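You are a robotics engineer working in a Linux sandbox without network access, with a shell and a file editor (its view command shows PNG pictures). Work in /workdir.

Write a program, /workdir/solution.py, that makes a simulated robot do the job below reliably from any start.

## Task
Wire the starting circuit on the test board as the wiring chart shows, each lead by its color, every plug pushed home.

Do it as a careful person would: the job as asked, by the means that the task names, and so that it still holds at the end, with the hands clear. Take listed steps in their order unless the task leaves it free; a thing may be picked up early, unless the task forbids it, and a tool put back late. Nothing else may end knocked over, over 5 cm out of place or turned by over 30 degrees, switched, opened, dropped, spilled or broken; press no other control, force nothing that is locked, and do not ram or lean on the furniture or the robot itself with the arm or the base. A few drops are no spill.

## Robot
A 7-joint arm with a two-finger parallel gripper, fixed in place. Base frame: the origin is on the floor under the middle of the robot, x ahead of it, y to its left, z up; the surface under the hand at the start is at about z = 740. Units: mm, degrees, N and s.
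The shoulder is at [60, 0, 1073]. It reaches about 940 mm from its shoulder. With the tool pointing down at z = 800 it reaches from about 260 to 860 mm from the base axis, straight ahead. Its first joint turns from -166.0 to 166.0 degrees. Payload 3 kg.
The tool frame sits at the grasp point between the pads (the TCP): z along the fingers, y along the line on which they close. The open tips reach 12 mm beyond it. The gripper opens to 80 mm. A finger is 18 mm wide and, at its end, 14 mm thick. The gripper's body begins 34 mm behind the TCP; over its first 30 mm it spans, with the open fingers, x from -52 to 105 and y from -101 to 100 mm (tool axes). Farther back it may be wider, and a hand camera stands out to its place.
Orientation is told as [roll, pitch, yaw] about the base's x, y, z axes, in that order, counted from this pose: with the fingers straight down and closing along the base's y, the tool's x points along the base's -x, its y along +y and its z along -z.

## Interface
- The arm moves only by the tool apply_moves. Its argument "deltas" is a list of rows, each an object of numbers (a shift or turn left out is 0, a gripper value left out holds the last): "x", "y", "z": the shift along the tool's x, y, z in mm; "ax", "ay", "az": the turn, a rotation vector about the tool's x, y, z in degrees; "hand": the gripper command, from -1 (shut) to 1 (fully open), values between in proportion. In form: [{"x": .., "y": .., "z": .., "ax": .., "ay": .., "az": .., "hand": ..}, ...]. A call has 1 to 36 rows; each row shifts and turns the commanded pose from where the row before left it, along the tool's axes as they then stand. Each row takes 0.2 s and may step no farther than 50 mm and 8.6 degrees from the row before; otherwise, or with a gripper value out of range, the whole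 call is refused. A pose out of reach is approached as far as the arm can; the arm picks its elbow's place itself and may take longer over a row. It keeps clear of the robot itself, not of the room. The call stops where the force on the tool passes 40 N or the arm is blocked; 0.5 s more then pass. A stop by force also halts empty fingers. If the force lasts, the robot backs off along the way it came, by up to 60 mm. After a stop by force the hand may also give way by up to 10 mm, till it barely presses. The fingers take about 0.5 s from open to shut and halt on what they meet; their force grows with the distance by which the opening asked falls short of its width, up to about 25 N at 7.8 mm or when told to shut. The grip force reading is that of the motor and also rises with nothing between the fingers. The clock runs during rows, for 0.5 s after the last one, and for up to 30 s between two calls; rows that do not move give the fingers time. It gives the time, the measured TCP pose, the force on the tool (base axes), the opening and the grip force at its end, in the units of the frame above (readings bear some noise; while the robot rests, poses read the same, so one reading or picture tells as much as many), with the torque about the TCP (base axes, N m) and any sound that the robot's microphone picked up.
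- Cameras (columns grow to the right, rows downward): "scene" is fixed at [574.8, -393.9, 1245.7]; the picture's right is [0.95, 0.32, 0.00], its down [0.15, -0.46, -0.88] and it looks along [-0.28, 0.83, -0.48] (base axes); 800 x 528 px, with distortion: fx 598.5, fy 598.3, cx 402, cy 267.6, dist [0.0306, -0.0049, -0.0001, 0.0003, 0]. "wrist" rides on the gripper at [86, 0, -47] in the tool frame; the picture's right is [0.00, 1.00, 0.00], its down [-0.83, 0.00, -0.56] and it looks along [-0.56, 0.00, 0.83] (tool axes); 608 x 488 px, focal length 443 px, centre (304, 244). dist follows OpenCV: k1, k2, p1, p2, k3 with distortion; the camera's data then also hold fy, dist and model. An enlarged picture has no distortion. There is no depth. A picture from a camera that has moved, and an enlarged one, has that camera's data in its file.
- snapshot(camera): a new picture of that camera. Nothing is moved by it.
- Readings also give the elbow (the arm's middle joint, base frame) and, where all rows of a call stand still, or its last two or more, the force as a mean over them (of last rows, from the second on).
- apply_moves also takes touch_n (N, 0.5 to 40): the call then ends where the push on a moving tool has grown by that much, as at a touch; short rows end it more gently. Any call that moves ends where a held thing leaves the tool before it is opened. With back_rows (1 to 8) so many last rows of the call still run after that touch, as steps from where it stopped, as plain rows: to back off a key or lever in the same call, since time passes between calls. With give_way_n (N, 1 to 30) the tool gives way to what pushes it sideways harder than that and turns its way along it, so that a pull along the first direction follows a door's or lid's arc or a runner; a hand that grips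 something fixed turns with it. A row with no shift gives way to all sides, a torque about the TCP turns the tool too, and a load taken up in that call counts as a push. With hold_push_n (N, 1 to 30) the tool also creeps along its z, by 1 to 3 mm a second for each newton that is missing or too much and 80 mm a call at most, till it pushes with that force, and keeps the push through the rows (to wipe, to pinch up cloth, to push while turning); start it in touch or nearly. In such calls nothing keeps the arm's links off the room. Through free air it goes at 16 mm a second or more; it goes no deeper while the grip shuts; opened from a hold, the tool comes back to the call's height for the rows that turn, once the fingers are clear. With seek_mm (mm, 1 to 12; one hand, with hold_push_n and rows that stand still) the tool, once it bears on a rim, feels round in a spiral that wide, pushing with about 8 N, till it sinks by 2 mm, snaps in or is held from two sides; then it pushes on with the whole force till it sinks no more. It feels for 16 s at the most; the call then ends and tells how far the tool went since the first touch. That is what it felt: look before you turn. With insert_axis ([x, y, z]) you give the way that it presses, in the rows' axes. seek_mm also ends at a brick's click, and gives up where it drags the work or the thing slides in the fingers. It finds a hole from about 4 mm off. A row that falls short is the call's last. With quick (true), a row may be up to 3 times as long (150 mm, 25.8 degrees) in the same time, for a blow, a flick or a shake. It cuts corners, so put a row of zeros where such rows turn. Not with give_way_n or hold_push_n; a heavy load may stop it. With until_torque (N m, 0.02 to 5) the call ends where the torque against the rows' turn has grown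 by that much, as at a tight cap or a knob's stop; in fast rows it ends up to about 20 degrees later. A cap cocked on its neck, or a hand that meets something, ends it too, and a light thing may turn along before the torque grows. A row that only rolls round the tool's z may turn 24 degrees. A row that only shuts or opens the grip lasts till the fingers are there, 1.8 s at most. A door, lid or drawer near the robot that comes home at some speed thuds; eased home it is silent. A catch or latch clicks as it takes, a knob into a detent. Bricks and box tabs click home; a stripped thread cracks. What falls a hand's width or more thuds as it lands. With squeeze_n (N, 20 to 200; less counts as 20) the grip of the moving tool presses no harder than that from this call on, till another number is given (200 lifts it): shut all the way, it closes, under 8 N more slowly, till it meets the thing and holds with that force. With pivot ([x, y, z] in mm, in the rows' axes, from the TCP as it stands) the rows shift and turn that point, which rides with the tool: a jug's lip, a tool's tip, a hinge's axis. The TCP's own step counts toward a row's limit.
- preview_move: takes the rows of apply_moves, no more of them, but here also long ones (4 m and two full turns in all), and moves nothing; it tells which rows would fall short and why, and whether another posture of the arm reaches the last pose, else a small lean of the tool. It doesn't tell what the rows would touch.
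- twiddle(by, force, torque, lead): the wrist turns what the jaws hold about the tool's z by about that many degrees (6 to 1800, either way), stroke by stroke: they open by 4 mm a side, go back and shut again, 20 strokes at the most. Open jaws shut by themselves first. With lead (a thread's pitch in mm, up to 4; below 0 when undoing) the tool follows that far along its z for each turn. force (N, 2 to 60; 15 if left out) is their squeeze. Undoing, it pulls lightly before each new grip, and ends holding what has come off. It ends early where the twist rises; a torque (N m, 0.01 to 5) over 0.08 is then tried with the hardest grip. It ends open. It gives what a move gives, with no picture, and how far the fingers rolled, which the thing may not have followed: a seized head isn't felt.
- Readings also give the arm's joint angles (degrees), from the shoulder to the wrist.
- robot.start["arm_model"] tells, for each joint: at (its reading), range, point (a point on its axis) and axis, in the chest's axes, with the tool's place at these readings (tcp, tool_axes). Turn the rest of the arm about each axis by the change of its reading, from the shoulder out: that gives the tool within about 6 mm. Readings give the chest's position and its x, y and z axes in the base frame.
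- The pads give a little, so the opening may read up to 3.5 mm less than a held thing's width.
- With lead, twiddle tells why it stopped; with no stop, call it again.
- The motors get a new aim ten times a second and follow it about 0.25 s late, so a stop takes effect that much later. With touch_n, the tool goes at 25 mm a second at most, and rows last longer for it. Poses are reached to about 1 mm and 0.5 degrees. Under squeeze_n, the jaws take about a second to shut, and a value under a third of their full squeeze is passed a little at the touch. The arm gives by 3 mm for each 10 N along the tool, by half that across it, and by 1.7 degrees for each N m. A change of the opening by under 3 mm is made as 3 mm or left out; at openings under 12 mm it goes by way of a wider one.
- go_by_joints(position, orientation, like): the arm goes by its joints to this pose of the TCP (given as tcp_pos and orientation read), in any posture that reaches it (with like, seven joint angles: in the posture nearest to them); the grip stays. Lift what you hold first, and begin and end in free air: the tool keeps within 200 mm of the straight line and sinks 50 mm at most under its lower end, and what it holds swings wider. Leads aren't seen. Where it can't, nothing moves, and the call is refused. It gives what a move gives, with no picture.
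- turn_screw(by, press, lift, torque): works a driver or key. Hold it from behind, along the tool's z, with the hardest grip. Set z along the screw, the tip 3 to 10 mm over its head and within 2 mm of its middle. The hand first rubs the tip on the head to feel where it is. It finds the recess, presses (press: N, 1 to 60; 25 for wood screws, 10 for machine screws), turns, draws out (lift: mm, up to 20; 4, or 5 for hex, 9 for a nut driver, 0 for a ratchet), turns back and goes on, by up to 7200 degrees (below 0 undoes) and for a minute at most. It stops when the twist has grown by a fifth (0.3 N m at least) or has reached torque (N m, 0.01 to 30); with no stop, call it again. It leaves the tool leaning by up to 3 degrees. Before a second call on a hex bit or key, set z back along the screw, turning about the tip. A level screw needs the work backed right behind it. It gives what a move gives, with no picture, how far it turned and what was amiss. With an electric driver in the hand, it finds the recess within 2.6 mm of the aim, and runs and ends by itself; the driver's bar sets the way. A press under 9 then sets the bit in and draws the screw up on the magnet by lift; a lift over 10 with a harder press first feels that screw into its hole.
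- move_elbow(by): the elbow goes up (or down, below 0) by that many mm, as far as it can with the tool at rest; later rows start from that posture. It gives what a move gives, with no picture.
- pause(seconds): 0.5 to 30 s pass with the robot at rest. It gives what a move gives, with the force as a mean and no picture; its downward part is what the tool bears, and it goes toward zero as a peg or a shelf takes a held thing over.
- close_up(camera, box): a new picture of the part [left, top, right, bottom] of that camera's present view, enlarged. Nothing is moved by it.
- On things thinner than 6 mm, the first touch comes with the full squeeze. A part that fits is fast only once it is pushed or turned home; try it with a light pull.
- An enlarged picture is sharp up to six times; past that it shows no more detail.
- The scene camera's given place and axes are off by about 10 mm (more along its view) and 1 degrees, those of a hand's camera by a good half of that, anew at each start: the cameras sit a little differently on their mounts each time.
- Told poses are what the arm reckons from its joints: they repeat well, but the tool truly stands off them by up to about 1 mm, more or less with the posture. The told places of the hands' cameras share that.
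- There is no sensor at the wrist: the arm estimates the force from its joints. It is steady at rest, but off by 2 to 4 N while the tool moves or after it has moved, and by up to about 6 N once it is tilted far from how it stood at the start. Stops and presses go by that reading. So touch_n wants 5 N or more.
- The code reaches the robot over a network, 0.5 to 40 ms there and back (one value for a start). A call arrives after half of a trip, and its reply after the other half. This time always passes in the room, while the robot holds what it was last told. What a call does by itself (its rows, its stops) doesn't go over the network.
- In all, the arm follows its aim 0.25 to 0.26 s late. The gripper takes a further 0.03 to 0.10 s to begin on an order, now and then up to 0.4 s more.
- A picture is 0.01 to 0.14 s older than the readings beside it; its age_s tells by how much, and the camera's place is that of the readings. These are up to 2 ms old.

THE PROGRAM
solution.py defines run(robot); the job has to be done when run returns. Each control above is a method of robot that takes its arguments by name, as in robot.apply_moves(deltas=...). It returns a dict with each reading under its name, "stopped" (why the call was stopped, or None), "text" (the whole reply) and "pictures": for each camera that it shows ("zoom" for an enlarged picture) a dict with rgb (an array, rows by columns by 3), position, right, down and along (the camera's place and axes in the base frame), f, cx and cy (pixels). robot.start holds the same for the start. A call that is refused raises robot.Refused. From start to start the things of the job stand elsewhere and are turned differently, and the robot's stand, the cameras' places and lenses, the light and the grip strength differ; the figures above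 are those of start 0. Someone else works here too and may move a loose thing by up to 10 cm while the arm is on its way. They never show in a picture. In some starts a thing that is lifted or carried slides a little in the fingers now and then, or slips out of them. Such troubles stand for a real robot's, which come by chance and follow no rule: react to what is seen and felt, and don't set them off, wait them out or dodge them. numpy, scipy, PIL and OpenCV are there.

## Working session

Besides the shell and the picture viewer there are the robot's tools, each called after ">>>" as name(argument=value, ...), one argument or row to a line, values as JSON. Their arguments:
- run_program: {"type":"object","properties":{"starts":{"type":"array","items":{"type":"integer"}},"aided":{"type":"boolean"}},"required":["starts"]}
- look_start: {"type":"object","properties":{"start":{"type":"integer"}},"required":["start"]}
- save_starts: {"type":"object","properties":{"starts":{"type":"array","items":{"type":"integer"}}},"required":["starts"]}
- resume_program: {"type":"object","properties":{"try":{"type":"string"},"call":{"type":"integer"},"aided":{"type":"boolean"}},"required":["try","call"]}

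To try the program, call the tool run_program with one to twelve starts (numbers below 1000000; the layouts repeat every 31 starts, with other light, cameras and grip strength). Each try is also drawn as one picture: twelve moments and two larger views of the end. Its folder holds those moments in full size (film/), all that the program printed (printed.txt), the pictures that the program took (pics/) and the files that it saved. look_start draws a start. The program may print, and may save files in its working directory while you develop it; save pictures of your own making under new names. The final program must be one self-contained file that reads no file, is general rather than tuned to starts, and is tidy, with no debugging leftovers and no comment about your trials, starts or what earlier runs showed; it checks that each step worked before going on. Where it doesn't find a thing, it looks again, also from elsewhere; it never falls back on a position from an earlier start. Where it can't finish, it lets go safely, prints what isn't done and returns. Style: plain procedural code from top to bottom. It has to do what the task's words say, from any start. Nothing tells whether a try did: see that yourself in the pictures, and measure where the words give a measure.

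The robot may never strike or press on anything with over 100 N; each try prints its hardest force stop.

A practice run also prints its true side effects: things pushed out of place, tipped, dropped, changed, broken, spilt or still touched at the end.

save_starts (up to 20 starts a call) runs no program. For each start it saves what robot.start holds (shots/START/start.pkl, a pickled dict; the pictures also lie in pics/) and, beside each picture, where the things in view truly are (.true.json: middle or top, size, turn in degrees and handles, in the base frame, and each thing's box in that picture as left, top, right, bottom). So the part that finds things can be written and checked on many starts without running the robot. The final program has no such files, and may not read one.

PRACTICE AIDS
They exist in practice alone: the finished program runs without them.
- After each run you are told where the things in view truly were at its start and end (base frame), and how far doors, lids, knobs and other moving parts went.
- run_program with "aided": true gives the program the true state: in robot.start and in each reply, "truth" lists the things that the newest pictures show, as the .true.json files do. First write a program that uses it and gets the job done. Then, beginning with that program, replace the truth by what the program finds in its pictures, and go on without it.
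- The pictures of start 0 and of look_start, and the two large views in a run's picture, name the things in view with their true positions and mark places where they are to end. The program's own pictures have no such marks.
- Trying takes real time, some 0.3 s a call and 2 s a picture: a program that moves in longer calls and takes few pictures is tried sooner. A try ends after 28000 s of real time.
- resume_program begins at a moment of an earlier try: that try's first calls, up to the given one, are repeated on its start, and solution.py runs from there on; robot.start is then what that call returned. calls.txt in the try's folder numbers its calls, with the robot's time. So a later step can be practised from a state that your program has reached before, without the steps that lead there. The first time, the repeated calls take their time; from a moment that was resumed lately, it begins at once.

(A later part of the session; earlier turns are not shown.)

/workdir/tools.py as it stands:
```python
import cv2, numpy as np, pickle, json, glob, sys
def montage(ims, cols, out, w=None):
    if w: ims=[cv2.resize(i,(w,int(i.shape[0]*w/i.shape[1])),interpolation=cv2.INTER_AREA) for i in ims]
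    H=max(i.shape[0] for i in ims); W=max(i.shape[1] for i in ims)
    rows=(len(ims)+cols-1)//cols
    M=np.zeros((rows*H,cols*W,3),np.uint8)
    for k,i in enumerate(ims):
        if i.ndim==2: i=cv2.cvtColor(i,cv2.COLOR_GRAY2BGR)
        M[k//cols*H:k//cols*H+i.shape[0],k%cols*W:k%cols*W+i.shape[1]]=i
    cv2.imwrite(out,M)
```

```bash
cd /workdir && cat src/70_act.py
```

```text
# ---------------------------------------------------------------- taking and laying down

def holding(job):
    return 8.5 < job["reading"]["grip_width"] < 17.5


def settle(job, goal):
    """Moves to goal and takes out what is left of the arm's error."""
    arrived = move(job, goal, step=10)
    for _ in range(2):
        if arrived and np.linalg.norm(goal[0] - tool_pose(job)[0]) > 0.5:
            arrived = move(job, goal)
    return arrived


def two_views(job, pose, opening):
    """Views from a place beside pose and from pose, where the hand then is; None if it cannot get there."""
    sides = [(pose[0] + side * toward(pose[1] + 90) + 20 * UP, *pose[1:]) for side in (-55, 55)]
    if not travel(job, max(sides, key=lambda side: min(room_at(job, fixed_solids(job), *side, opening))), opening=opening):
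        return None
    first = photograph(job)
    return [first, photograph(job)] if move(job, pose) else None


def look_closely(job, colour, plug, pose, opening):
    """Measures a plug from close by; None if it no longer lies there."""
    views = two_views(job, pose, opening)
    if views is None:
        return None
    near = [seen for seen in find_plugs(job, views[1], bench_maps(job, views[1]), colour, plug, 30)
            if np.linalg.norm(seen[:3] - plug[:3]) < 14 and abs(wrap(seen[3] - plug[3])) < 20]
    if not near:
        dbg("take: not seen")  # DBG
        return None
    score, fitted = fit_plug(views, near[0])
    dbg("   close", score, to_board(job["board"], fitted[:3]), wrap(fitted[3] - job["board"][3]), "rise", fitted[4])  # DBG
    if "truth" in job["robot"].start:  # DBG
        T = min((x for x in job["robot"].snapshot(camera="wrist")["truth"] if "plug" in x["name"]), key=lambda x: np.linalg.norm(x["centre"] - fitted[:3]))  # DBG
        dbg("   true ", (T["centre"] - fitted[:3]) @ spin(fitted[3]), T["centre"][2], T.get("tilt"), T.get("foot_top_z"))  # DBG
    fitted[4] *= abs(fitted[4]) > 3
    resting = job["board"][2] + 6 - 0.21 * min(fitted[4], 0)
    fitted[2] = max(resting, fitted[2] - 1)
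    return fitted if score > 0.35 else near[0]


def take(job, colour, plug, grip=PLUGGING):
    """Grips a plug; gives the grasp, or None."""
    found = look_closely(job, colour, plug, look_pose(grasp_of(job, plug, grip)), 26)
    if found is not None:
        grasp = grasp_of(job, found, grip)
        if move(job, raised(grasp, 22)) and move(job, raised(grasp, 5), step=6) and settle(job, grasp):
            set_grip(job, 0)
            if holding(job):
                job["loose"][colour] = [other for other in job["loose"][colour] if np.linalg.norm(other[:3] - plug[:3]) > 8]
                return grasp
        dbg("take: missed", job["reading"]["grip_width"])  # DBG
        set_grip(job, 26)
        shift(job, 40 * UP)
    job["missed"].append((plug[:3], grip))
    return None


def take_cable(job, colour):
    """Grips a lead by a clear stretch of its cable; gives the grip, or None."""
    for (rough, grip), _ in zip(cable_grasps(job, colour), range(4)):
        job["missed"].append((rough[:3], grip))
        views = two_views(job, look_pose(grasp_of(job, rough, grip)), 26)
        score, stretch = fit_cable(job, views, colour, rough) if views else (0.0, None)
        dbg("cable", score, stretch, grip)  # DBG
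        if score > 0.4:
            grasp = raised(grasp_of(job, stretch, grip), -4)
            if move(job, raised(grasp, 22)) and move(job, grasp, step=5) and 1.5 < set_grip(job, 0) < 24:
                return squared(grip)
            set_grip(job, 26)
            shift(job, 40 * UP)
    return None


def put_down(job, place):
    """Lowers the held plug to place, or until it bears, and lets go."""
    if move(job, raised(place, 12), step=15):
        move(job, raised(place, 0.5), step=3, touch_n=8)
    set_grip(job, 24)
    shift(job, 50 * UP, step=15)


def shift_plug(job, colour, plug, grip, spot):
    """Lays a plug at another spot of the bench."""
    job["tried"].append(spot[:3])
    start, place = take(job, colour, plug, grip), grasp_of(job, spot, squared(grip))
    if start is not None:
        line = to_board(job["board"], np.linspace(start[0], place[0], 30))
        height = 130 if inside(PLATE, line, 45).any() else 35
        move(job, raised(start, height), raised(place, height), step=20)
        put_down(job, place)
        job["loose"][colour].append(spot)


def hang(job):
    """Lifts the held plug till its whole lead hangs clear."""
    position, heading, tilt = tool_state(job)
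    swing = swing_of(position, heading, tilt)
    top = np.append(position[:2], job["board"][2] + HANG) - 0.8 * tilt * toward(heading)
    top[:2] *= min(1.0, 620 / np.linalg.norm(top[:2]))
    return move(job, (position + 50 * UP, heading, tilt), swung(top - (HANG - 250) * UP, swing, 0.2 * tilt), swung(top, swing, 0), step=25)


def lay_lead(job, hover, lane):
    """Lands the hanging plug in a lane and goes on to above hover."""
    if not move(job, landing_pose(job, hover, lane), step=22):
        return False
    raise_elbow(job)
    job["reading"] = job["robot"].pause(seconds=1.5)
    return move(job, (np.append(hover[0][:2], job["board"][2] + 185), hover[1], -10), raised(hover, 45), step=15)


def arch(job, grasp, socket, hover, veer):
    """Goals from a grasp to above hover.  The plug rises far out, turned by veer about the socket of its lead,
    so that the cable is lifted rather than dragged under the board's fittings; then it passes high over that socket."""
    anchor = from_board(job["board"], SOCKETS[socket])
    root, out = anchor + 40 * UP, toward(bearing(grasp[0] - anchor) + veer)
    radius, swing = TETHER - 35, swing_of(*grasp)
    far = anchor * [1, 1, 0] + np.clip(np.linalg.norm((grasp[0] - anchor)[:2]), 215, 260) * out + job["board"][2] * UP
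    rising = [swung(far + 70 * UP, swing, 40), swung(far + 190 * UP, swing, 28)]
    top = np.append(hover[0][:2], root[2] + np.sqrt(radius ** 2 - np.linalg.norm((hover[0] - anchor)[:2]) ** 2))
    return [raised(grasp, 30), *[goal for goal in rising if min(room_at(job, fixed_solids(job), *goal, 12)) > 4],
            swung(root + (radius + 20) * 0.707 * (out + UP), swing, 15), swung(root + radius * UP, swing, 0), (top, hover[1], 0)]


def carry_over(job, grasp, socket, hover):
    """Carries a lead's second plug to above hover, and tries to one side and the other if the cable catches.

    Gives the way that it took, or None with the plug back above the grasp.
    """
    for veer in (0, -35, 35):
        way = arch(job, grasp, socket, hover, veer)
        if move(job, *way[:-1], step=22, touch_n=14):
            return way if move(job, way[-1], step=22) else None
        dbg("snag", veer)  # DBG
        dbg_scene(job, "snag")  # DBG
        below = [goal for goal in way[1:-1] if goal[0][2] < tool_pose(job)[0][2] - 10]
        if not holding(job) or not move(job, *below[::-1], way[0], step=22):
            break
    return None


# ---------------------------------------------------------------- plugging in

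IN_HAND = [244, 278, 404, 438]


def push(job, home, rim):
    """Pushes the pin down, and once it is in the hole rocks the plug upright wherever it jams.

    Ends with the load taken off: (snapped, depth reached).
    """
    def depth():
        return home[0][2] + PIN - tool_pose(job)[0][2]

    job["heard"], asked, goal = "", depth(), rim + 4
    side, sides, sway = (tool_pose(job)[0] - home[0]) @ toward(home[1]), [0.5, 3.0, -2.0, 5.0, -4.0, 0.5], 0.0
    for count in range(12):
        done = shift(job, (asked - goal) * UP + sway * toward(home[1]), step=2)
        asked, sway = goal if done else depth(), 0.0
        jammed = asked - depth() > 3
        dbg("   step", (tool_pose(job)[0] - home[0]) @ toward(home[1]), depth(), asked)  # DBG
        if "snap" in job["heard"] or not done or depth() > PIN + 4 or depth() < rim + (2.3 if count else 0.6) or jammed and not sides:
            break
        if jammed and count:
            sway = sides.pop(0) - side
            side += sway
        goal = rim + 6 if depth() < rim + 2.3 else depth() + 5.5 + 0.2 * count
    reached = depth()
    dbg("probe", (tool_pose(job)[0] - home[0]) @ spin(tool_state(job)[1]), "asked", asked, job["heard"], job["reading"]["force"])  # DBG
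    shift(job, max(0.0, asked - reached) * UP, step=3)
    return "snap" in job["heard"], reached


def push_home(job, socket, heading, hold):
    """Feels for the hole, each miss ruling out the places near it, and pushes the plug in until it snaps."""
    home, misses = seat_pose(job, socket, heading, hold), []
    along, across = np.meshgrid(np.arange(-12, 9.1, 0.25), np.arange(-3.5, 3.6, 0.25))
    holes = home[0] + along[..., None] * toward(heading) + across[..., None] * toward(heading + 90)
    belief = np.exp(-0.5 * ((along + 0.6 + 0.45 * hold[3]) / 1.6) ** 2) + 0.2 * np.exp(-0.5 * ((along + 0.9 + 0.2 * hold[3]) / 3.6) ** 2)
    belief *= np.exp(-0.5 * (across / 0.6) ** 2)
    for _ in range(8):
        aim = holes.reshape(-1, 3)[cv2.GaussianBlur(belief, (0, 0), 3.5).argmax()]
        if not settle(job, (aim + (PIN + 2.5) * UP, *home[1:])) or not holding(job):
            return False
        snapped, depth = push(job, home, min(misses, default=0.3 + 0.005 * hold[3] ** 2))
        if snapped or depth > 5:
            return snapped
        misses.append(depth)
        miss = np.linalg.norm((holes - tool_pose(job)[0])[..., :2], axis=2)
        belief = cv2.GaussianBlur(belief * (0.03 + ramp(miss, 1.0, 2.0)), (0, 0), 1.0)
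        shift(job, max(1.0, depth + 2.5) * UP, step=5)
    return False


def insert(job, socket, heading):
    """From above a socket, sees how the plug sits in the fingers and pushes it home; else it comes back up."""
    hover = seat_pose(job, socket, heading, NOMINAL_HOLD, HOVER)
    high = fit_hold(photograph(job, IN_HAND))
    dbg("high", *high)  # DBG
    if move(job, hover, step=15) and holding(job):
        low = fit_hold(photograph(job, IN_HAND))
        score, hold = high if high[0] > low[0] + 0.03 and low[0] < 0.94 else low
        dbg("hold", score, hold, "low", *low)  # DBG
        dbg_scene(job, "hover " + socket)  # DBG
        if score > 0.7 and hold[0] > 15.5 and push_home(job, socket, heading, hold):
            job["seated"][socket] = heading
            return True
    if holding(job):
        shift(job, (hover[0][2] - tool_pose(job)[0][2]) * UP, step=6)
    else:
        let_go(job)
    return False


def let_go(job):
    """Opens and draws the hand back, out from under the cable, before it rises."""
    set_grip(job, 23)
    (position, heading, tilt), back = tool_state(job), -tool_pose(job)[1][:, 2]
    length = next((length for length in (125, 105, 85)
                   if min(room_at(job, [chart_solid(job["chart"])], position + length * back, heading, tilt, 23)) > 8), 60)
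    shift(job, length * back, step=12)
    position, heading, _ = tool_state(job)
    rise(job, (np.append(position[:2], job["board"][2] + CRUISE), heading, -20))


def lay_aside(job, colour, grip, near):
    """Lays the lead in the hand out straight on a free part of the bench."""
    job["loose"][colour] = []
    plan = plan_laying(job, colour, grip, near)
    dbg("aside", grip, plan and (to_board(job["board"], plan[1][:3]).round().tolist(), round(wrap(plan[1][3] - job["board"][3]))))  # DBG
    if plan is None:
        set_grip(job, 24)
        return
    landing, spot = plan
    job["tried"].append(spot[:3])
    job["loose"][colour], place = [spot], grasp_of(job, spot, grip)
    if hang(job) and move(job, landing, step=22):
        job["reading"] = job["robot"].pause(seconds=1.5)
        move(job, raised(place, 80), step=18)
    put_down(job, raised(place, 2))


def clear_lead(job, colour, plugs):
    """Takes a loose lead in whatever way there is room for, and lays it where a plug can be taken for plugging in."""
    for plug in plugs:
        for grip in usable_grips(job, plug, MOVING, -1.0)[:1]:
            if take(job, colour, plug, grip):
                lay_aside(job, colour, squared(grip), plug[:3])
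            return True
    grip = take_cable(job, colour)
    if grip:
        lay_aside(job, colour, grip, tool_pose(job)[0])
    return grip is not None


def seat_first(job, colour, plan):
    """Plugs in the held plug of a lead that is free at its other end, and leaves that end in its lane."""
    socket, heading, lane = plan
    dbg("plan", socket, heading - job["board"][3], lane - job["board"][3])  # DBG
    spot = lane_spot(job, socket, lane, LANE)
    job["loose"][colour], job["lane"] = [spot], lane
    if hang(job) and lay_lead(job, seat_pose(job, socket, heading, NOMINAL_HOLD, HOVER), lane) and insert(job, socket, heading):
        let_go(job)
    elif holding(job):
        lay_aside(job, colour, PLUGGING, spot[:3])


def seat_second(job, colour, plug, anchor):
    """Plugs in the free plug of a lead whose other plug is seated; if that fails, lays it back."""
    socket = next(name for name in CHART[colour] if name != anchor)
    values = heading_values(job, socket, job["seated"])
    grasp = take(job, colour, plug) if values else None
    if grasp is None:
        return
    heading, job["lane"] = max(values, key=values.get), None
    dbg("plan", socket, heading - job["board"][3], values[heading])  # DBG
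    hover = seat_pose(job, socket, heading, NOMINAL_HOLD, HOVER)
    way = carry_over(job, grasp, anchor, hover)
    if way:
        raise_elbow(job)
        if move(job, raised(hover, 45), step=22) and insert(job, socket, heading):
            let_go(job)
        elif holding(job):
            move(job, raised(hover, 45), *way[::-1], step=22)
    if socket not in job["seated"] and holding(job):
        put_down(job, raised(grasp, 2))
        job["loose"][colour] = [plug]


def unplug(job, socket):
    """Pulls a seated plug out, gripped as it was put in; True if the hand then holds it."""
    seat = seat_pose(job, socket, job["seated"][socket], NOMINAL_HOLD)
    behind = seat[0] - 60 * attitude(*seat[1:])[:, 2], *seat[1:]
    if travel(job, behind, opening=27) and move(job, seat, step=8):
        set_grip(job, 0)
        if holding(job) and shift(job, HOVER * UP, step=4) and holding(job):
            del job["seated"][socket]
            job["popped"] = False
            return True
    let_go(job)
    return False


def start_over(job, colour, socket):
    """Pulls a lead's only seated plug out and lays the lead anew."""
    dbg("unplug", socket)  # DBG
    if unplug(job, socket):
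        job["failed"] += [] if job["lane"] is None else [(socket, job["lane"])]
        plan = plan_lead(job, colour)
        if plan:
            seat_first(job, colour, plan)
        else:
            lay_aside(job, colour, PLUGGING, tool_pose(job)[0])


def empty_sockets(job, colour):
    return [name for name in CHART[colour] if name not in job["seated"]]


def wire(job, colour):
    """Plugs in both ends of a lead; stops early if a plug is heard to pop out."""
    job["tried"], job["missed"], job["lane"], stalled = [], [], None, 0
    for _ in range(12):
        empty = empty_sockets(job, colour)
        if not empty or job["popped"]:
            return
        anchor = next((name for name in CHART[colour] if name not in empty), None)
        goal = from_board(job["board"], SOCKETS[empty[0]])
        seen = sorted(survey(job, colour, len(empty)), key=lambda sight: sight[1] + 0.02 * np.linalg.norm(sight[0][:3] - goal))
        dbg("== wire", colour, empty, [round(way) for _, way in seen], "t", job["reading"]["t"])  # DBG
        ready = [plug for plug, blocked in seen if blocked < 15 and usable_grips(job, plug, [PLUGGING])]
        stalled = stalled + 1 if anchor else 0
        if anchor and ready and stalled < 6:
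            seat_second(job, colour, ready[0], anchor)
        elif anchor:
            plan = plan_shift(job, seen[0][0], anchor) if seen and stalled < 4 else None
            dbg("shift", plan and (to_board(job["board"], seen[0][0][:3]).round().tolist(), round(wrap(seen[0][0][3] - job["board"][3])), plan[0], to_board(job["board"], plan[1][:3]).round().tolist(), round(wrap(plan[1][3] - job["board"][3]))))  # DBG
            if plan:
                shift_plug(job, colour, seen[0][0], *plan)
            else:
                start_over(job, colour, anchor)
                stalled = 0
        elif ready:
            plan = plan_lead(job, colour)
            if plan is None:
                return
            if take(job, colour, ready[0]):
                seat_first(job, colour, plan)
        elif not clear_lead(job, colour, [plug for plug, _ in seen]):
            return
```

```bash
cd /workdir && cat src/80_check.py src/90_run.py; cat res.py lg.sh sc.py ed.py off.py t_head.py
```

```text
# ---------------------------------------------------------------- checking the board

def socket_views(job):
    """For each socket that was filled, enlarged slanting views of it from several sides."""
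    views = {name: [] for name in job["seated"]}
    for side in (-140, -90, -40, 30, 100):
        swing = wrap(job["board"][3] + side - bearing(job["board"]) - 180, 45)
        goals = (viewpoint(job, from_board(job["board"], [0, 0, 50]), 310, swing, tilt) for tilt in (-15, -8, 0))
        goal = next((goal for goal in goals if min(room_at(job, fixed_solids(job), *goal, 80)) > 8), None)
        if goal is None or not travel(job, goal, opening=80):
            continue
        whole = photograph(job)
        for name in views:
            pixel = project(whole, from_board(job["board"], SOCKETS[name]) + 18 * UP)
            if np.all((pixel > [61, 49]) & (pixel < [547, 439])):
                views[name].append(photograph(job, [*(pixel - [60, 48]), *(pixel + [60, 48])], steady=True))
                dbg("   zoom", name, side, DBG["n"])  # DBG
    return views


def standing_outline(eye, foot, yaw):
    """Points on the ends of an upright plug's body and on its sides as eye sees them, and their outward directions."""
    axes, half, points, normals = spin(yaw), np.array([4.5, 4.5, BODY / 2 - 1.5]), [], []
    sight = (eye - foot - BODY / 2 * UP) @ axes
    for edge, one, other in ((0, 1, 2), (1, 2, 0), (2, 0, 1)):
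        for side in (-1, 1):
            middle = np.zeros(3)
            middle[[one, other]] = side * np.sign(sight[[one, other]]) * [1, -1] * half[[one, other]]
            normal = np.cross(np.eye(3)[edge], sight)
            normal *= np.sign(normal @ middle) / np.linalg.norm(normal)
            points += [middle + 1.5 * normal + share * half[edge] * np.eye(3)[edge] for share in np.linspace(-1, 1, 10)]
            normals += [normal] * 10
    return foot + BODY / 2 * UP + np.array(points) @ axes.T, np.array(normals) @ axes.T


def plug_height(job, socket, views):
    """How far the plug in a socket stands above home: (how sharply its outline shows there, height)."""
    foot = from_board(job["board"], SOCKETS[socket])
    images = [cv2.GaussianBlur(log_colours(view), (0, 0), 1.2) for view in views]

    def best_of(yaws, shifts):
        scores = np.zeros((len(yaws), len(shifts)))
        for view, image in zip(views, images):
            points, normals = np.moveaxis([standing_outline(view["eye"], foot, yaw) for yaw in yaws], 1, 0)
            inner, outer = (sample(image, project(view, (points + gap * normals)[:, None] + shifts[:, None])) for gap in (-0.35, 0.35))
            scores += np.sqrt(np.minimum(np.linalg.norm(inner - outer, axis=3) / 0.6, 1.0)).mean(2) / len(views)
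        row, column = np.unravel_index(scores.argmax(), scores.shape)
        return scores.max(), yaws[row], shifts[column]

    near = [-0.5, 0, 0.5]
    _, yaw, offset = best_of(np.arange(0, 90, 8), np.array([(x, y, z) for x in near for y in near for z in np.arange(-2, 12, 0.5)]))
    near = np.arange(-0.6, 0.7, 0.2)
    score, _, offset = best_of(yaw + np.array([-4, 0, 4]), offset + [(x, y, z) for x in near for y in near for z in near])
    return score, offset[2]


def press(job, socket):
    """Grips a seated plug from above and pushes it home; gives how far it sank, or None if there is no plug."""
    solids = fixed_solids(dict(job, seated=[name for name in job["seated"] if name != socket]))
    top = from_board(job["board"], SOCKETS[socket]) + (BODY + 1) * UP

    def value(goal):
        fingers, hand, margin = room_at(job, solids, *goal, 24)
        askew = abs(wrap(4 * (goal[1] - job["seated"][socket]))) / 4
        return min(2 * fingers, hand, margin - 3, 14) + 0.05 * min(hand, margin, 40) - 0.1 * askew

    goal, sunk = max(((top, job["board"][3] + turn, 0.0) for turn in range(0, 360, 10)), key=value), PIN
    dbg("from above", socket, goal[1] - job["board"][3], value(goal))  # DBG
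    if travel(job, raised(goal, 120), opening=24) and move(job, raised(goal, 6), step=8) and settle(job, goal):
        set_grip(job, 0)
        sunk = push_further(job) if holding(job) else None
        dbg("pressed", socket, sunk, job["reading"]["grip_width"])  # DBG
    set_grip(job, 22)
    shift(job, 130 * UP, step=10)
    return sunk


def push_further(job):
    """Pushes the held plug down until it stops, takes the load off and gives how far it sank."""
    start, asked, sunk = tool_pose(job)[0][2], 0.0, 0.0
    while asked - sunk < 5.5 and sunk < PIN and shift(job, (asked - sunk - 7.5) * UP, step=1.5):
        asked, sunk = sunk + 7.5, start - tool_pose(job)[0][2]
    shift(job, max(0.0, asked - sunk) * UP, step=3)
    return sunk


def check_board(job):
    """Looks at every plug that was put in, presses those that stand high and strikes off those that are out.

    Gives the sockets whose plugs it could not confirm to be home.
    """
    felt, doubtful = [], []
    for attempt in range(4):
        job["popped"] = False
        seen = {name: plug_height(job, name, views) if views else (0.0, 0.0) for name, views in socket_views(job).items()}
        level = np.clip(np.percentile([height for score, height in seen.values() if score > 0.65] or [0], 35), -0.2, 0.6)
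        dbg_truth(job, True); dbg("check", level, {name: "%.2f %.1f" % (score, height - level) for name, (score, height) in seen.items()})  # DBG
        doubtful = [name for name, (score, height) in seen.items()
                    if (score < 0.65 or height - level > 0.7) and (name not in felt or height - level > 1.5 and score > 0.65)]
        if not doubtful or attempt == 3:
            break
        for name in doubtful:
            sunk = press(job, name)
            if sunk is None:
                del job["seated"][name]
            elif sunk < 1.0:
                felt.append(name)
    return doubtful

# ---------------------------------------------------------------- the job

def new_job(robot):
    start = robot.start
    job = {"robot": robot, "reading": start, "heard": "", "popped": False, "mount": np.zeros(6), "seated": {}, "failed": [], "missed": [], "tried": [],
           "loose": {colour: [] for colour in CHART}, "top": np.zeros(MAP.shape[:2], bool),
           "map": {name: np.zeros(MAP.shape[:2], bool) for name in ("wood", *CHART)}}
    job["shoulder"] = np.add(start["chest position"], start["arm_model"]["point"][0])
    job["limits"] = np.array(start["arm_model"]["range"])
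    position, axes = tool_pose(job)
    wrist = start["pictures"]["wrist"]
    job["eye"], job["gaze"] = axes.T @ (wrist["position"] - position), axes.T @ wrist["along"]
    return job


def wire_all(job):
    """Wires lead after lead and checks the board; gives the sockets whose plugs may not be home."""
    for station in from_board(job["board"], STATIONS[:3]):
        view = look_down(job, station, 450)
        if view is not None:
            chart_bench(job, view, bench_maps(job, view))
    failures, doubtful = dict.fromkeys(CHART, 0), None
    for _ in range(20):
        todo = [colour for colour in CHART if empty_sockets(job, colour) and failures[colour] < 3]
        if todo and not job["popped"]:
            colour, doubtful = min(todo, key=failures.get), None
            wire(job, colour)
            failures[colour] += bool(empty_sockets(job, colour)) and not job["popped"]
        elif doubtful is None or job["popped"]:
            doubtful = check_board(job)
        else:
            break
    return list(job["seated"]) if doubtful is None else doubtful


def run(robot):
    job = new_job(robot)
    if not (locate_board(job) and locate_chart(job)):
        print("Nothing is wired: the board or the chart was not found.")
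        return
    doubtful = wire_all(job)
    set_grip(job, 80)
    position, heading, _ = tool_state(job)
    rise(job, (np.append(position[:2], job["board"][2] + 340), heading, 0.0))
    dbg_scene(job, "end")  # DBG
    empty = [name for name in SOCKETS if name not in job["seated"]]
    if empty or doubtful:
        print("Not done. Empty sockets:", ", ".join(empty) or "none", "- plugs that may not be home:", ", ".join(doubtful) or "none")
    else:
        print("All five leads are wired and every plug is home.")
# res.py RUN : one line per start from the log
import glob,sys,re,collections
for d in sorted(glob.glob(f'runs/{sys.argv[1]}_start*'),key=lambda d:int(d.split('start')[1])):
    L=open(d+'/log.txt').read(); out=[]; seen=''
    for l in L.split('\n'):
        if l.startswith('== wire'): out.append(' '+l.split()[2][0].upper()+('0' if "] [] t" in l else ''))
        elif l.startswith('probe'): out.append('!' if 'snap' in l else '.' if float(re.findall(r'-?\d+\.\d+',l)[2])>9 else 'j')
        elif l.startswith('shift'): out.append('N' if 'None' in l else 's')
        elif l.startswith('aside'): out.append('A' if 'None' not in l else '[noplace]')
        elif l.startswith('LIFT') and 'from above' not in seen: out.append('{'+l[5:].replace('SOLENOID ','')+'}')
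        elif l.startswith('CHART'): out.append('[CHART]')
        elif l.startswith('from above'): seen='from above'
        elif l.startswith('snag'): out.append('[snag]')
        elif l.startswith('check'): out.append(' C')
        elif l.startswith('pressed'): out.append('('+l[8:].strip().replace('SOLENOID ','').rsplit(' ',1)[0]+')')
        elif l.startswith('unplug'): out.append('U')
        elif l.startswith('cable'): out.append('c')
        elif l.startswith('take: not'): out.append('?')
        elif l.startswith('take: miss'): out.append('m')
        elif l.startswith('hold') and float(l.split()[1])<=0.7: out.append('h')
        elif l.startswith('   mv'):
            if ' pop' in l: out.append('[pop]')
            if 'thud' in l: out.append('[thud]')
            m=re.search(r'(stopped|fell|left).*',l)
            if m: out.append('['+('F' if 'force' in m[0] else 'lost' if 'leav' in m[0] or 'left' in m[0] or 'held' in m[0] else m[0][:40])+']')
    print(d.split('start')[1].rjust(3),''.join(out),open(d+'/printed.txt').read().strip()[-80:].replace('All five leads are wired and every plug is home.','OK'))
#!/bin/bash
# lg.sh START : condensed log of the latest run of that start
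d=$(ls -d runs/*_start$1 | tail -1)
grep -v -e '   pic' -e '   plug' -e '   scene' -e '^rings' $d/log.txt | grep -v -E '   mv .*\] *(snap)? *$' | cut -c1-${2:-170}
from tools import *
d=[d for d in sorted(glob.glob(f"runs/*_start{sys.argv[1]}")) if glob.glob(d+"/s*.jpg")][-1]
fs=sorted(glob.glob(d+'/s*.jpg'))
if len(sys.argv)>4: fs=[fs[i-1] for i in eval(sys.argv[4]) if i<=len(fs)]
montage([cv2.imread(f) for f in fs],int(sys.argv[2]),'tmp/m1.png',w=int(sys.argv[3]))
def sub(f,a,b,n=1):
    s=open(f).read(); assert s.count(a)>=1,(f,a); open(f,'w').write(s.replace(a,b) if n==0 else s.replace(a,b,n))
def between(f,a,b,new):
    s=open(f).read(); i=s.index(a); j=s.index(b,i) if b else len(s); open(f,'w').write(s[:i]+new+s[j:])
from tools import *
from truth import *
import time
for f in sorted(glob.glob('src/*.py')):
    if 'dbg' not in f: exec(open(f).read())
def dbg(*a): print(*[np.round(x, 2).tolist() if isinstance(x, (np.ndarray, float, np.floating)) else x for x in a])
def load(d,n):
    import gzip; raw=open(f'{d}/v{n:03d}.pkl','rb').read(); D=pickle.loads(gzip.decompress(raw) if raw[:2]==b'\x1f\x8b' else raw); D['pic']['rgb']=cv2.imread(f'{d}/v{n:03d}.png')[...,::-1].copy()
    return D
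def count(d): return len(glob.glob(d+'/v*.pkl'))
def view_of(D):
    r=D['reading']; return make_view(dict(D['pic'],tool=tool_pose(dict(reading=r)),opening=r['grip_width']),D['job']['mount'])
from off import *
for s in sys.argv[1:]:
    d=sorted(glob.glob(f'runs/*_start{s}'))[-1]; job=load(d,14)['job']; seated=[]
    print('start',s,np.round(job['board']),'bearing',round(bearing(job['board'])))
    for name in ['BRAKE IN','KEY S','SOLENOID COIL','BLADE OUT','BRAKE OUT','BLADE IN','KEY B','BATTERY +','SOLENOID GND','BATTERY -']:
        v=heading_values(job,name,seated); seated.append(name)
        print(' ',name[-9:].ljust(9),' '.join('%d:%d'%(round(h-job['board'][3]),x) for h,x in v.items()))
```

```bash
cd /workdir && python res.py 025; python t_head.py 6 15 8 10; ls runs/025_start6 | head -20; ls runs/025_start6/s*.jpg | wc -l; grep -n -e '^plan' runs/025_start*/log.txt | grep -e 'BRAKE IN' -e 'KEY S'
```

```text
  6  W! W! G! Gs G.! YA Y! Y! R! R! BA B.! Bj Bj Bs[F] BNU[pop]! B.j B.j Bj B.j Bj BNU[pop]..! Bs[F] Bj Bj Bj Bj BNU[pop]! Bs Bj Bj Bj Bj BNU[pop]! Bs Bj B.j Bj Bj BNU[pop]! Bs B.j Bj Bj Bj BNU[pop]! C(BRAKE IN 0.8)(COIL 1.1)(KEY B 0.8)(BATTERY + 1.2)(GND 1.4) C(BLADE IN 0.9) C Not done. Empty sockets: BATTERY - - plugs that may not be home: none
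  8  W! Wj W! G! G! YA Y! Y![F][pop][F] C(KEY S 1.2)(BRAKE OUT 1.8)(BLADE IN None) C(BRAKE IN 1.4) C Ys? Y0NU[pop]! Y! RA R! R! BA B.....! B! C(KEY S 0.2)(BRAKE OUT 0.8)(BLADE IN 1.3) C OK
 10  W! W! G! Gs[F] Gs G! YA Y! Y! R! R! BA B! Bj B! C(BLADE OUT 1.0)(BRAKE OUT 0.6) C(BLADE IN 0.9) C(KEY S 0.1)(BATTERY + -0.1) C OK
 11  W! W! G! Gs[F] G! YA Y! Ys Ys Y..! R! R! BA B! B! C(BRAKE IN 1.1)(BRAKE OUT 3.1) C OK
 14  W! Wj Wj W! G! Gs G[F][snag].! Y........A Y! Y! RcA R.! R! BA B! B! C(COIL 0.6)(BLADE OUT 1.2) C(BRAKE IN 0.9)(KEY B 1.1) C(BATTERY + 1.5) C OK
 15  W! W! GA G! Gs G! YA Y! Ys[F] Ys Ys YNU[pop]! Y! RcA R! Rs[F] Rs Rs RNU[pop]! R! B! Bj Bs? B......j[F] BNU[pop]! Bj Bj B...j Bj Bm BNU[pop]! Bj Bj Bj Bj Bj Bj BNU[pop]! B! C(BRAKE OUT 1.5)(BATTERY - 2.6) C(BLADE OUT 1.1)(BLADE IN 0.8)(BATTERY - 1.4) C(BATTERY - 1.7) C Not done. Empty sockets: none - plugs that may not be home: BATTERY -
 16  WA W! W! GA G..! G! YA Y...! Y! R! R! BA BA B! B! C OK
 17  W.! W! G! Gs Gj G! YA Y! Y![F][pop][F] C(BRAKE OUT 1.9)(BLADE IN None) C Y0NU[pop]jA Y! Y.! RcA RcA Rm R? R? R? R? R? R? R[F]m R? R? BA B! B! R? R? R? R? R? R? R? R? Rm R? RcA R! R! C OK
start 6 [461.  40. 740. -90.] bearing 5
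  BRAKE IN  -70:8 -65:8 -60:8 -55:8 -50:8 -45:10 -40:11 -35:13 -30:15 -25:15 -20:15 -15:15 -10:15 -5:15 0:15 5:15 10:15 15:15 20:15 25:15 30:15 35:15 40:8 45:3 50:3 130:6 135:7 140:5 145:2 150:0 155:-1 160:-3
  KEY S     -55:5 -50:15 -45:14 -40:13 -35:12 -30:4 -25:3 -20:3 20:1 40:6 45:12 50:12 55:5 130:7 135:12 140:12 145:12 150:12 155:11 160:8 165:5 170:3
  NOID COIL -70:2 -65:2 -60:2 -55:2 -50:2 -45:2 -40:2 -35:2 -30:2 -25:5 -20:10 -15:6 -10:2 0:5 5:10 10:11 15:11 20:15 25:15 30:15 35:15 40:15 45:15 50:15 55:15 60:10 65:7 70:4 75:2 80:1 85:1 90:1 95:1 100:2 105:3 110:6 115:9 120:14 125:12 130:8 135:5 140:2 145:0 150:-3
  BLADE OUT -70:8 -65:5 -60:2 -35:1 -30:3 -25:5 -20:6 20:1 95:10 100:12 105:7 110:1 160:1
  BRAKE OUT -70:10 -65:10 -60:10 -55:11 -50:12 -45:14 -40:15 -35:15 -30:15 -25:15 -20:15 -15:15 -10:15 -5:15 0:15 5:15 10:15 15:15 20:15 25:15 30:15 35:15 40:15 45:15 50:15 55:11 60:6 75:1 80:4 85:4 90:3 155:-5
  BLADE IN  -25:1 70:1 75:7 80:12 85:15 90:11 95:1 160:1
  KEY B     25:1 105:4 110:12 115:12 120:12 125:12 130:12 135:12 140:12 145:12 150:12 155:12 160:10 165:7 170:5
  BATTERY + -60:-7 -55:0 -30:6 -25:9 -20:15 -15:15 -10:15 -5:15 0:15 5:15 10:15 15:15 20:15 25:15 30:15 35:15 40:15 45:15 50:15 55:15 60:15 65:15 70:15 75:15 80:14 85:14 90:14 95:14 100:15 105:15 110:15 115:15 120:15 125:15 130:15 135:15 140:14 145:11 150:7 155:3 160:0 165:-3
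  ENOID GND -70:2 -65:1 -60:2 -55:2 -50:9 -45:6 -40:4 -30:2 -25:7 -20:10 -15:6 -10:2 0:5 5:10 10:15 15:15 20:15 25:15 30:15 35:15 40:15 45:15 50:15 55:14 60:9 65:5 70:2 105:2 110:5 115:8
  BATTERY - -65:-5 -30:6 -25:15 -20:13 -15:10 15:10 20:12 25:15 30:15 35:15 40:15 45:15 50:15 55:15 60:15 65:15 70:15 75:14 80:13 85:13 90:13 95:13 100:14 105:15 110:15 115:12 155:0
start 15 [461.  90. 741. -90.] bearing 11
  BRAKE IN  -70:9 -65:8 -60:7 -55:7 -50:7 -45:7 -40:8 -35:9 -30:11 -25:13 -20:15 -15:15 -10:15 -5:15 0:15 5:15 10:15 15:15 20:15 25:15 30:15 35:15 40:8 45:3 50:3 130:6 135:12 140:9 145:6 150:4 155:1 160:0
  KEY S     -50:2 -45:15 -40:15 -35:12 -30:4 -25:3 -20:3 20:1 40:6 45:12 50:12 55:5 130:7 135:12 140:12 145:12 150:12 155:12 160:10 165:8 170:5
  NOID COIL -70:2 -65:2 -60:2 -55:2 -50:2 -45:2 -40:2 -35:2 -30:2 -25:5 -20:10 -15:6 -10:2 0:5 5:10 10:11 15:11 20:15 25:15 30:15 35:15 40:15 45:15 50:15 55:15 60:15 65:15 70:15 75:15 80:15 85:15 90:15 95:15 100:15 105:15 110:15 115:15 120:15 125:15 130:13 135:9 140:6 145:3 150:0 155:-2
  BLADE OUT -65:3 -60:2 -35:1 -30:3 -25:5 -20:6 20:1 95:10 100:12 105:7 110:1 160:1
  BRAKE OUT -70:8 -65:8 -60:7 -55:7 -50:8 -45:9 -40:10 -35:12 -30:14 -25:15 -20:15 -15:15 -10:15 -5:15 0:15 5:15 10:15 15:15 20:15 25:15 30:15 35:15 40:15 45:15 50:15 55:11 60:6 75:1 80:4 85:4 90:3 155:-1
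  BLADE IN  -25:1 70:1 75:7 80:12 85:15 90:11 95:1 160:1
  KEY B     -70:1 25:1 105:4 110:12 115:12 120:12 125:12 130:12 135:12 140:12 145:12 150:12 155:12 160:12 165:9 170:6
  BATTERY + -55:-12 -30:6 -25:9 -20:15 -15:15 -10:15 -5:15 0:15 5:15 10:15 15:15 20:15 25:15 30:15 35:15 40:15 45:15 50:15 55:15 60:15 65:15 70:15 75:15 80:15 85:15 90:15 95:15 100:15 105:15 110:15 115:15 120:15 125:15 130:15 135:15 140:15 145:14 150:10 155:6 160:2 165:0
  ENOID GND -70:2 -65:1 -60:2 -55:2 -50:9 -45:6 -40:4 -30:2 -25:7 -20:10 -15:6 -10:2 0:5 5:10 10:15 15:15 20:15 25:15 30:15 35:15 40:15 45:15 50:15 55:15 60:15 65:15 70:15 75:15 80:15 85:15 90:15 95:15 100:15 105:15 110:15 115:12
  BATTERY - -30:6 -25:15 -20:13 -15:10 15:10 20:12 25:15 30:15 35:15 40:15 45:15 50:15 55:15 60:15 65:15 70:15 75:15 80:15 85:15 90:15 95:15 100:15 105:15 110:15 115:12 155:1
start 8 [403. 389. 741. -45.] bearing 44
  BRAKE IN  -70:15 -65:15 -60:15 -55:15 -50:15 -45:15 -40:15 -35:15 -30:15 -25:15 -20:15 -15:15 -10:15 -5:15 0:15 5:15 10:15 15:15 20:15 25:15 30:15 35:15 40:8 45:3 50:3 130:3 135:0 140:-2
  KEY S     -60:4 -55:12 -50:15 -45:15 -40:15 -35:12 -30:4 -25:3 -20:3 20:1 40:6 45:12 50:12 55:5 130:7 135:12 140:11 145:7 150:4 155:0 160:-2
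  NOID COIL -70:2 -65:2 -60:2 -55:2 -50:2 -45:2 -40:2 -35:2 -30:2 -25:5 -20:10 -15:6 -10:2 0:5 5:10 10:11 15:11 20:15 25:15 30:15 35:15 40:15 45:15 50:15 55:15 60:15 65:15 70:15 75:15 80:15 85:15 90:15 95:15 100:15 105:15 110:15 115:13 120:9 125:5 130:0
  BLADE OUT -70:8 -65:5 -60:2 -35:1 -30:3 -25:5 -20:6 20:1 95:10 100:12 105:7 110:1
  BRAKE OUT -70:15 -65:15 -60:15 -55:15 -50:15 -45:15 -40:15 -35:15 -30:15 -25:15 -20:15 -15:15 -10:15 -5:15 0:15 5:15 10:15 15:15 20:15 25:15 30:15 35:15 40:15 45:15 50:15 55:11 60:6 75:1 80:4 85:4 90:3
  BLADE IN  -70:1 -25:1 70:1 75:7 80:12 85:15 90:11 95:1
  KEY B     25:1 105:4 110:12 115:12 120:12 125:12 130:12 135:12 140:12 145:10 150:6 155:3 160:0
  BATTERY + -55:-4 -30:6 -25:9 -20:15 -15:15 -10:15 -5:15 0:15 5:15 10:15 15:15 20:15 25:15 30:15 35:15 40:15 45:15 50:15 55:15 60:15 65:15 70:15 75:15 80:15 85:15 90:15 95:15 100:15 105:15 110:15 115:15 120:15 125:15 130:14 135:9 140:4 145:0
  ENOID GND -70:2 -65:1 -60:2 -55:2 -50:9 -45:6 -40:4 -30:2 -25:7 -20:10 -15:6 -10:2 0:5 5:10 10:15 15:15 20:15 25:15 30:15 35:15 40:15 45:15 50:15 55:15 60:15 65:15 70:15 75:15 80:15 85:15 90:15 95:15 100:15 105:15 110:14 115:9
  BATTERY - -65:-22 -30:6 -25:15 -20:13 -15:10 15:10 20:12 25:15 30:15 35:15 40:15 45:15 50:15 55:15 60:15 65:15 70:15 75:15 80:15 85:15 90:15 95:15 100:15 105:15 110:15 115:12
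start 10 [298. 425. 740. -45.] bearing 55
  BRAKE IN  -70:7 -65:15 -60:15 -55:15 -50:15 -45:15 -40:15 -35:15 -30:15 -25:15 -20:15 -15:15 -10:15 -5:15 0:15 5:15 10:15 15:15 20:15 25:15 30:15 35:15 40:8 45:3 50:3 130:6 135:11 140:8 145:5 150:2 155:0 160:-2
  KEY S     -50:2 -45:9 -40:15 -35:12 -30:4 -25:3 -20:3 20:1 40:6 45:12 50:12 55:5 130:7 135:12 140:12 145:12 150:12 155:10 160:7 165:3 170:0
  NOID COIL -70:-8 -65:0 -60:2 -55:2 -50:2 -45:2 -40:2 -35:2 -30:2 -25:5 -20:10 -15:6 -10:2 0:5 5:10 10:11 15:11 20:15 25:15 30:15 35:15 40:15 45:8 50:2 130:7 135:8 140:4 145:1 150:-2
  BLADE OUT -60:2 -35:1 -30:3 -25:5 -20:6 20:1 95:10 100:12 105:7 110:1 160:1
  BRAKE OUT -70:15 -65:15 -60:15 -55:15 -50:15 -45:15 -40:15 -35:15 -30:15 -25:15 -20:15 -15:15 -10:15 -5:15 0:15 5:15 10:15 15:15 20:15 25:15 30:15 35:15 40:15 45:15 50:15 55:11 60:6 75:1 80:4 85:4 90:3 155:-2
  BLADE IN  -25:1 70:1 75:7 80:12 85:15 90:11 95:1 160:1
  KEY B     -70:0 25:1 105:4 110:12 115:12 120:12 125:12 130:12 135:12 140:12 145:12 150:12 155:12 160:8 165:5 170:1
  BATTERY + -30:6 -25:9 -20:15 -15:15 -10:15 -5:15 0:15 5:15 10:15 15:15 20:15 25:15 30:15 35:15 40:15 45:15 50:15 55:9 60:5 65:1 115:4 120:8 125:15 130:15 135:15 140:15 145:11 150:6 155:2
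  ENOID GND -70:0 -65:1 -60:2 -55:2 -50:9 -45:6 -40:4 -30:2 -25:7 -20:10 -15:6 -10:2 0:5 5:10 10:15 15:15 20:15 25:15 30:15 35:15 40:14 45:7
  BATTERY - -30:6 -25:15 -20:13 -15:10 15:10 20:12 25:15 30:15 35:15 40:15 45:15 50:14 55:8 60:3 115:3 155:0
calls.txt
film
film.png
log.txt
pics
printed.txt
s001.jpg
s002.jpg
s003.jpg
s004.jpg
s005.jpg
s006.jpg
s007.jpg
s008.jpg
s009.jpg
s010.jpg
s011.jpg
s012.jpg
s013.jpg
s014.jpg
39
runs/025_start10/log.txt:92:plan BRAKE IN 135.0 -5.0
runs/025_start10/log.txt:143:plan KEY S -40.0 15.41
runs/025_start11/log.txt:94:plan BRAKE IN -65.0 20.0
runs/025_start11/log.txt:142:plan KEY S -40.0 15.41
runs/025_start14/log.txt:93:plan BRAKE IN -70.0 20.0
runs/025_start14/log.txt:148:plan KEY S -45.0 15.57
runs/025_start14/log.txt:214:plan KEY S -45.0 15.57
runs/025_start14/log.txt:279:plan KEY S -45.0 15.57
runs/025_start15/log.txt:97:plan KEY S -40.0 145.0
runs/025_start15/log.txt:153:plan BRAKE IN -10.0 15.58
runs/025_start16/log.txt:121:plan BRAKE IN -70.0 20.0
runs/025_start16/log.txt:178:plan KEY S -55.0 15.68
runs/025_start17/log.txt:99:plan BRAKE IN -70.0 20.0
runs/025_start17/log.txt:159:plan KEY S -65.0 15.24
runs/025_start6/log.txt:98:plan BRAKE IN 35.0 -20.0
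runs/025_start6/log.txt:146:plan KEY S -50.0 15.54
runs/025_start8/log.txt:96:plan BRAKE IN -70.0 20.0
runs/025_start8/log.txt:144:plan KEY S -50.0 15.66
runs/025_start8/log.txt:205:plan KEY S -50.0 15.66
```

```bash
cd /workdir && python sc.py 6 3 640 "[1,2,3,4,5,6,7,8,9]"
```

```text
(no output)
```

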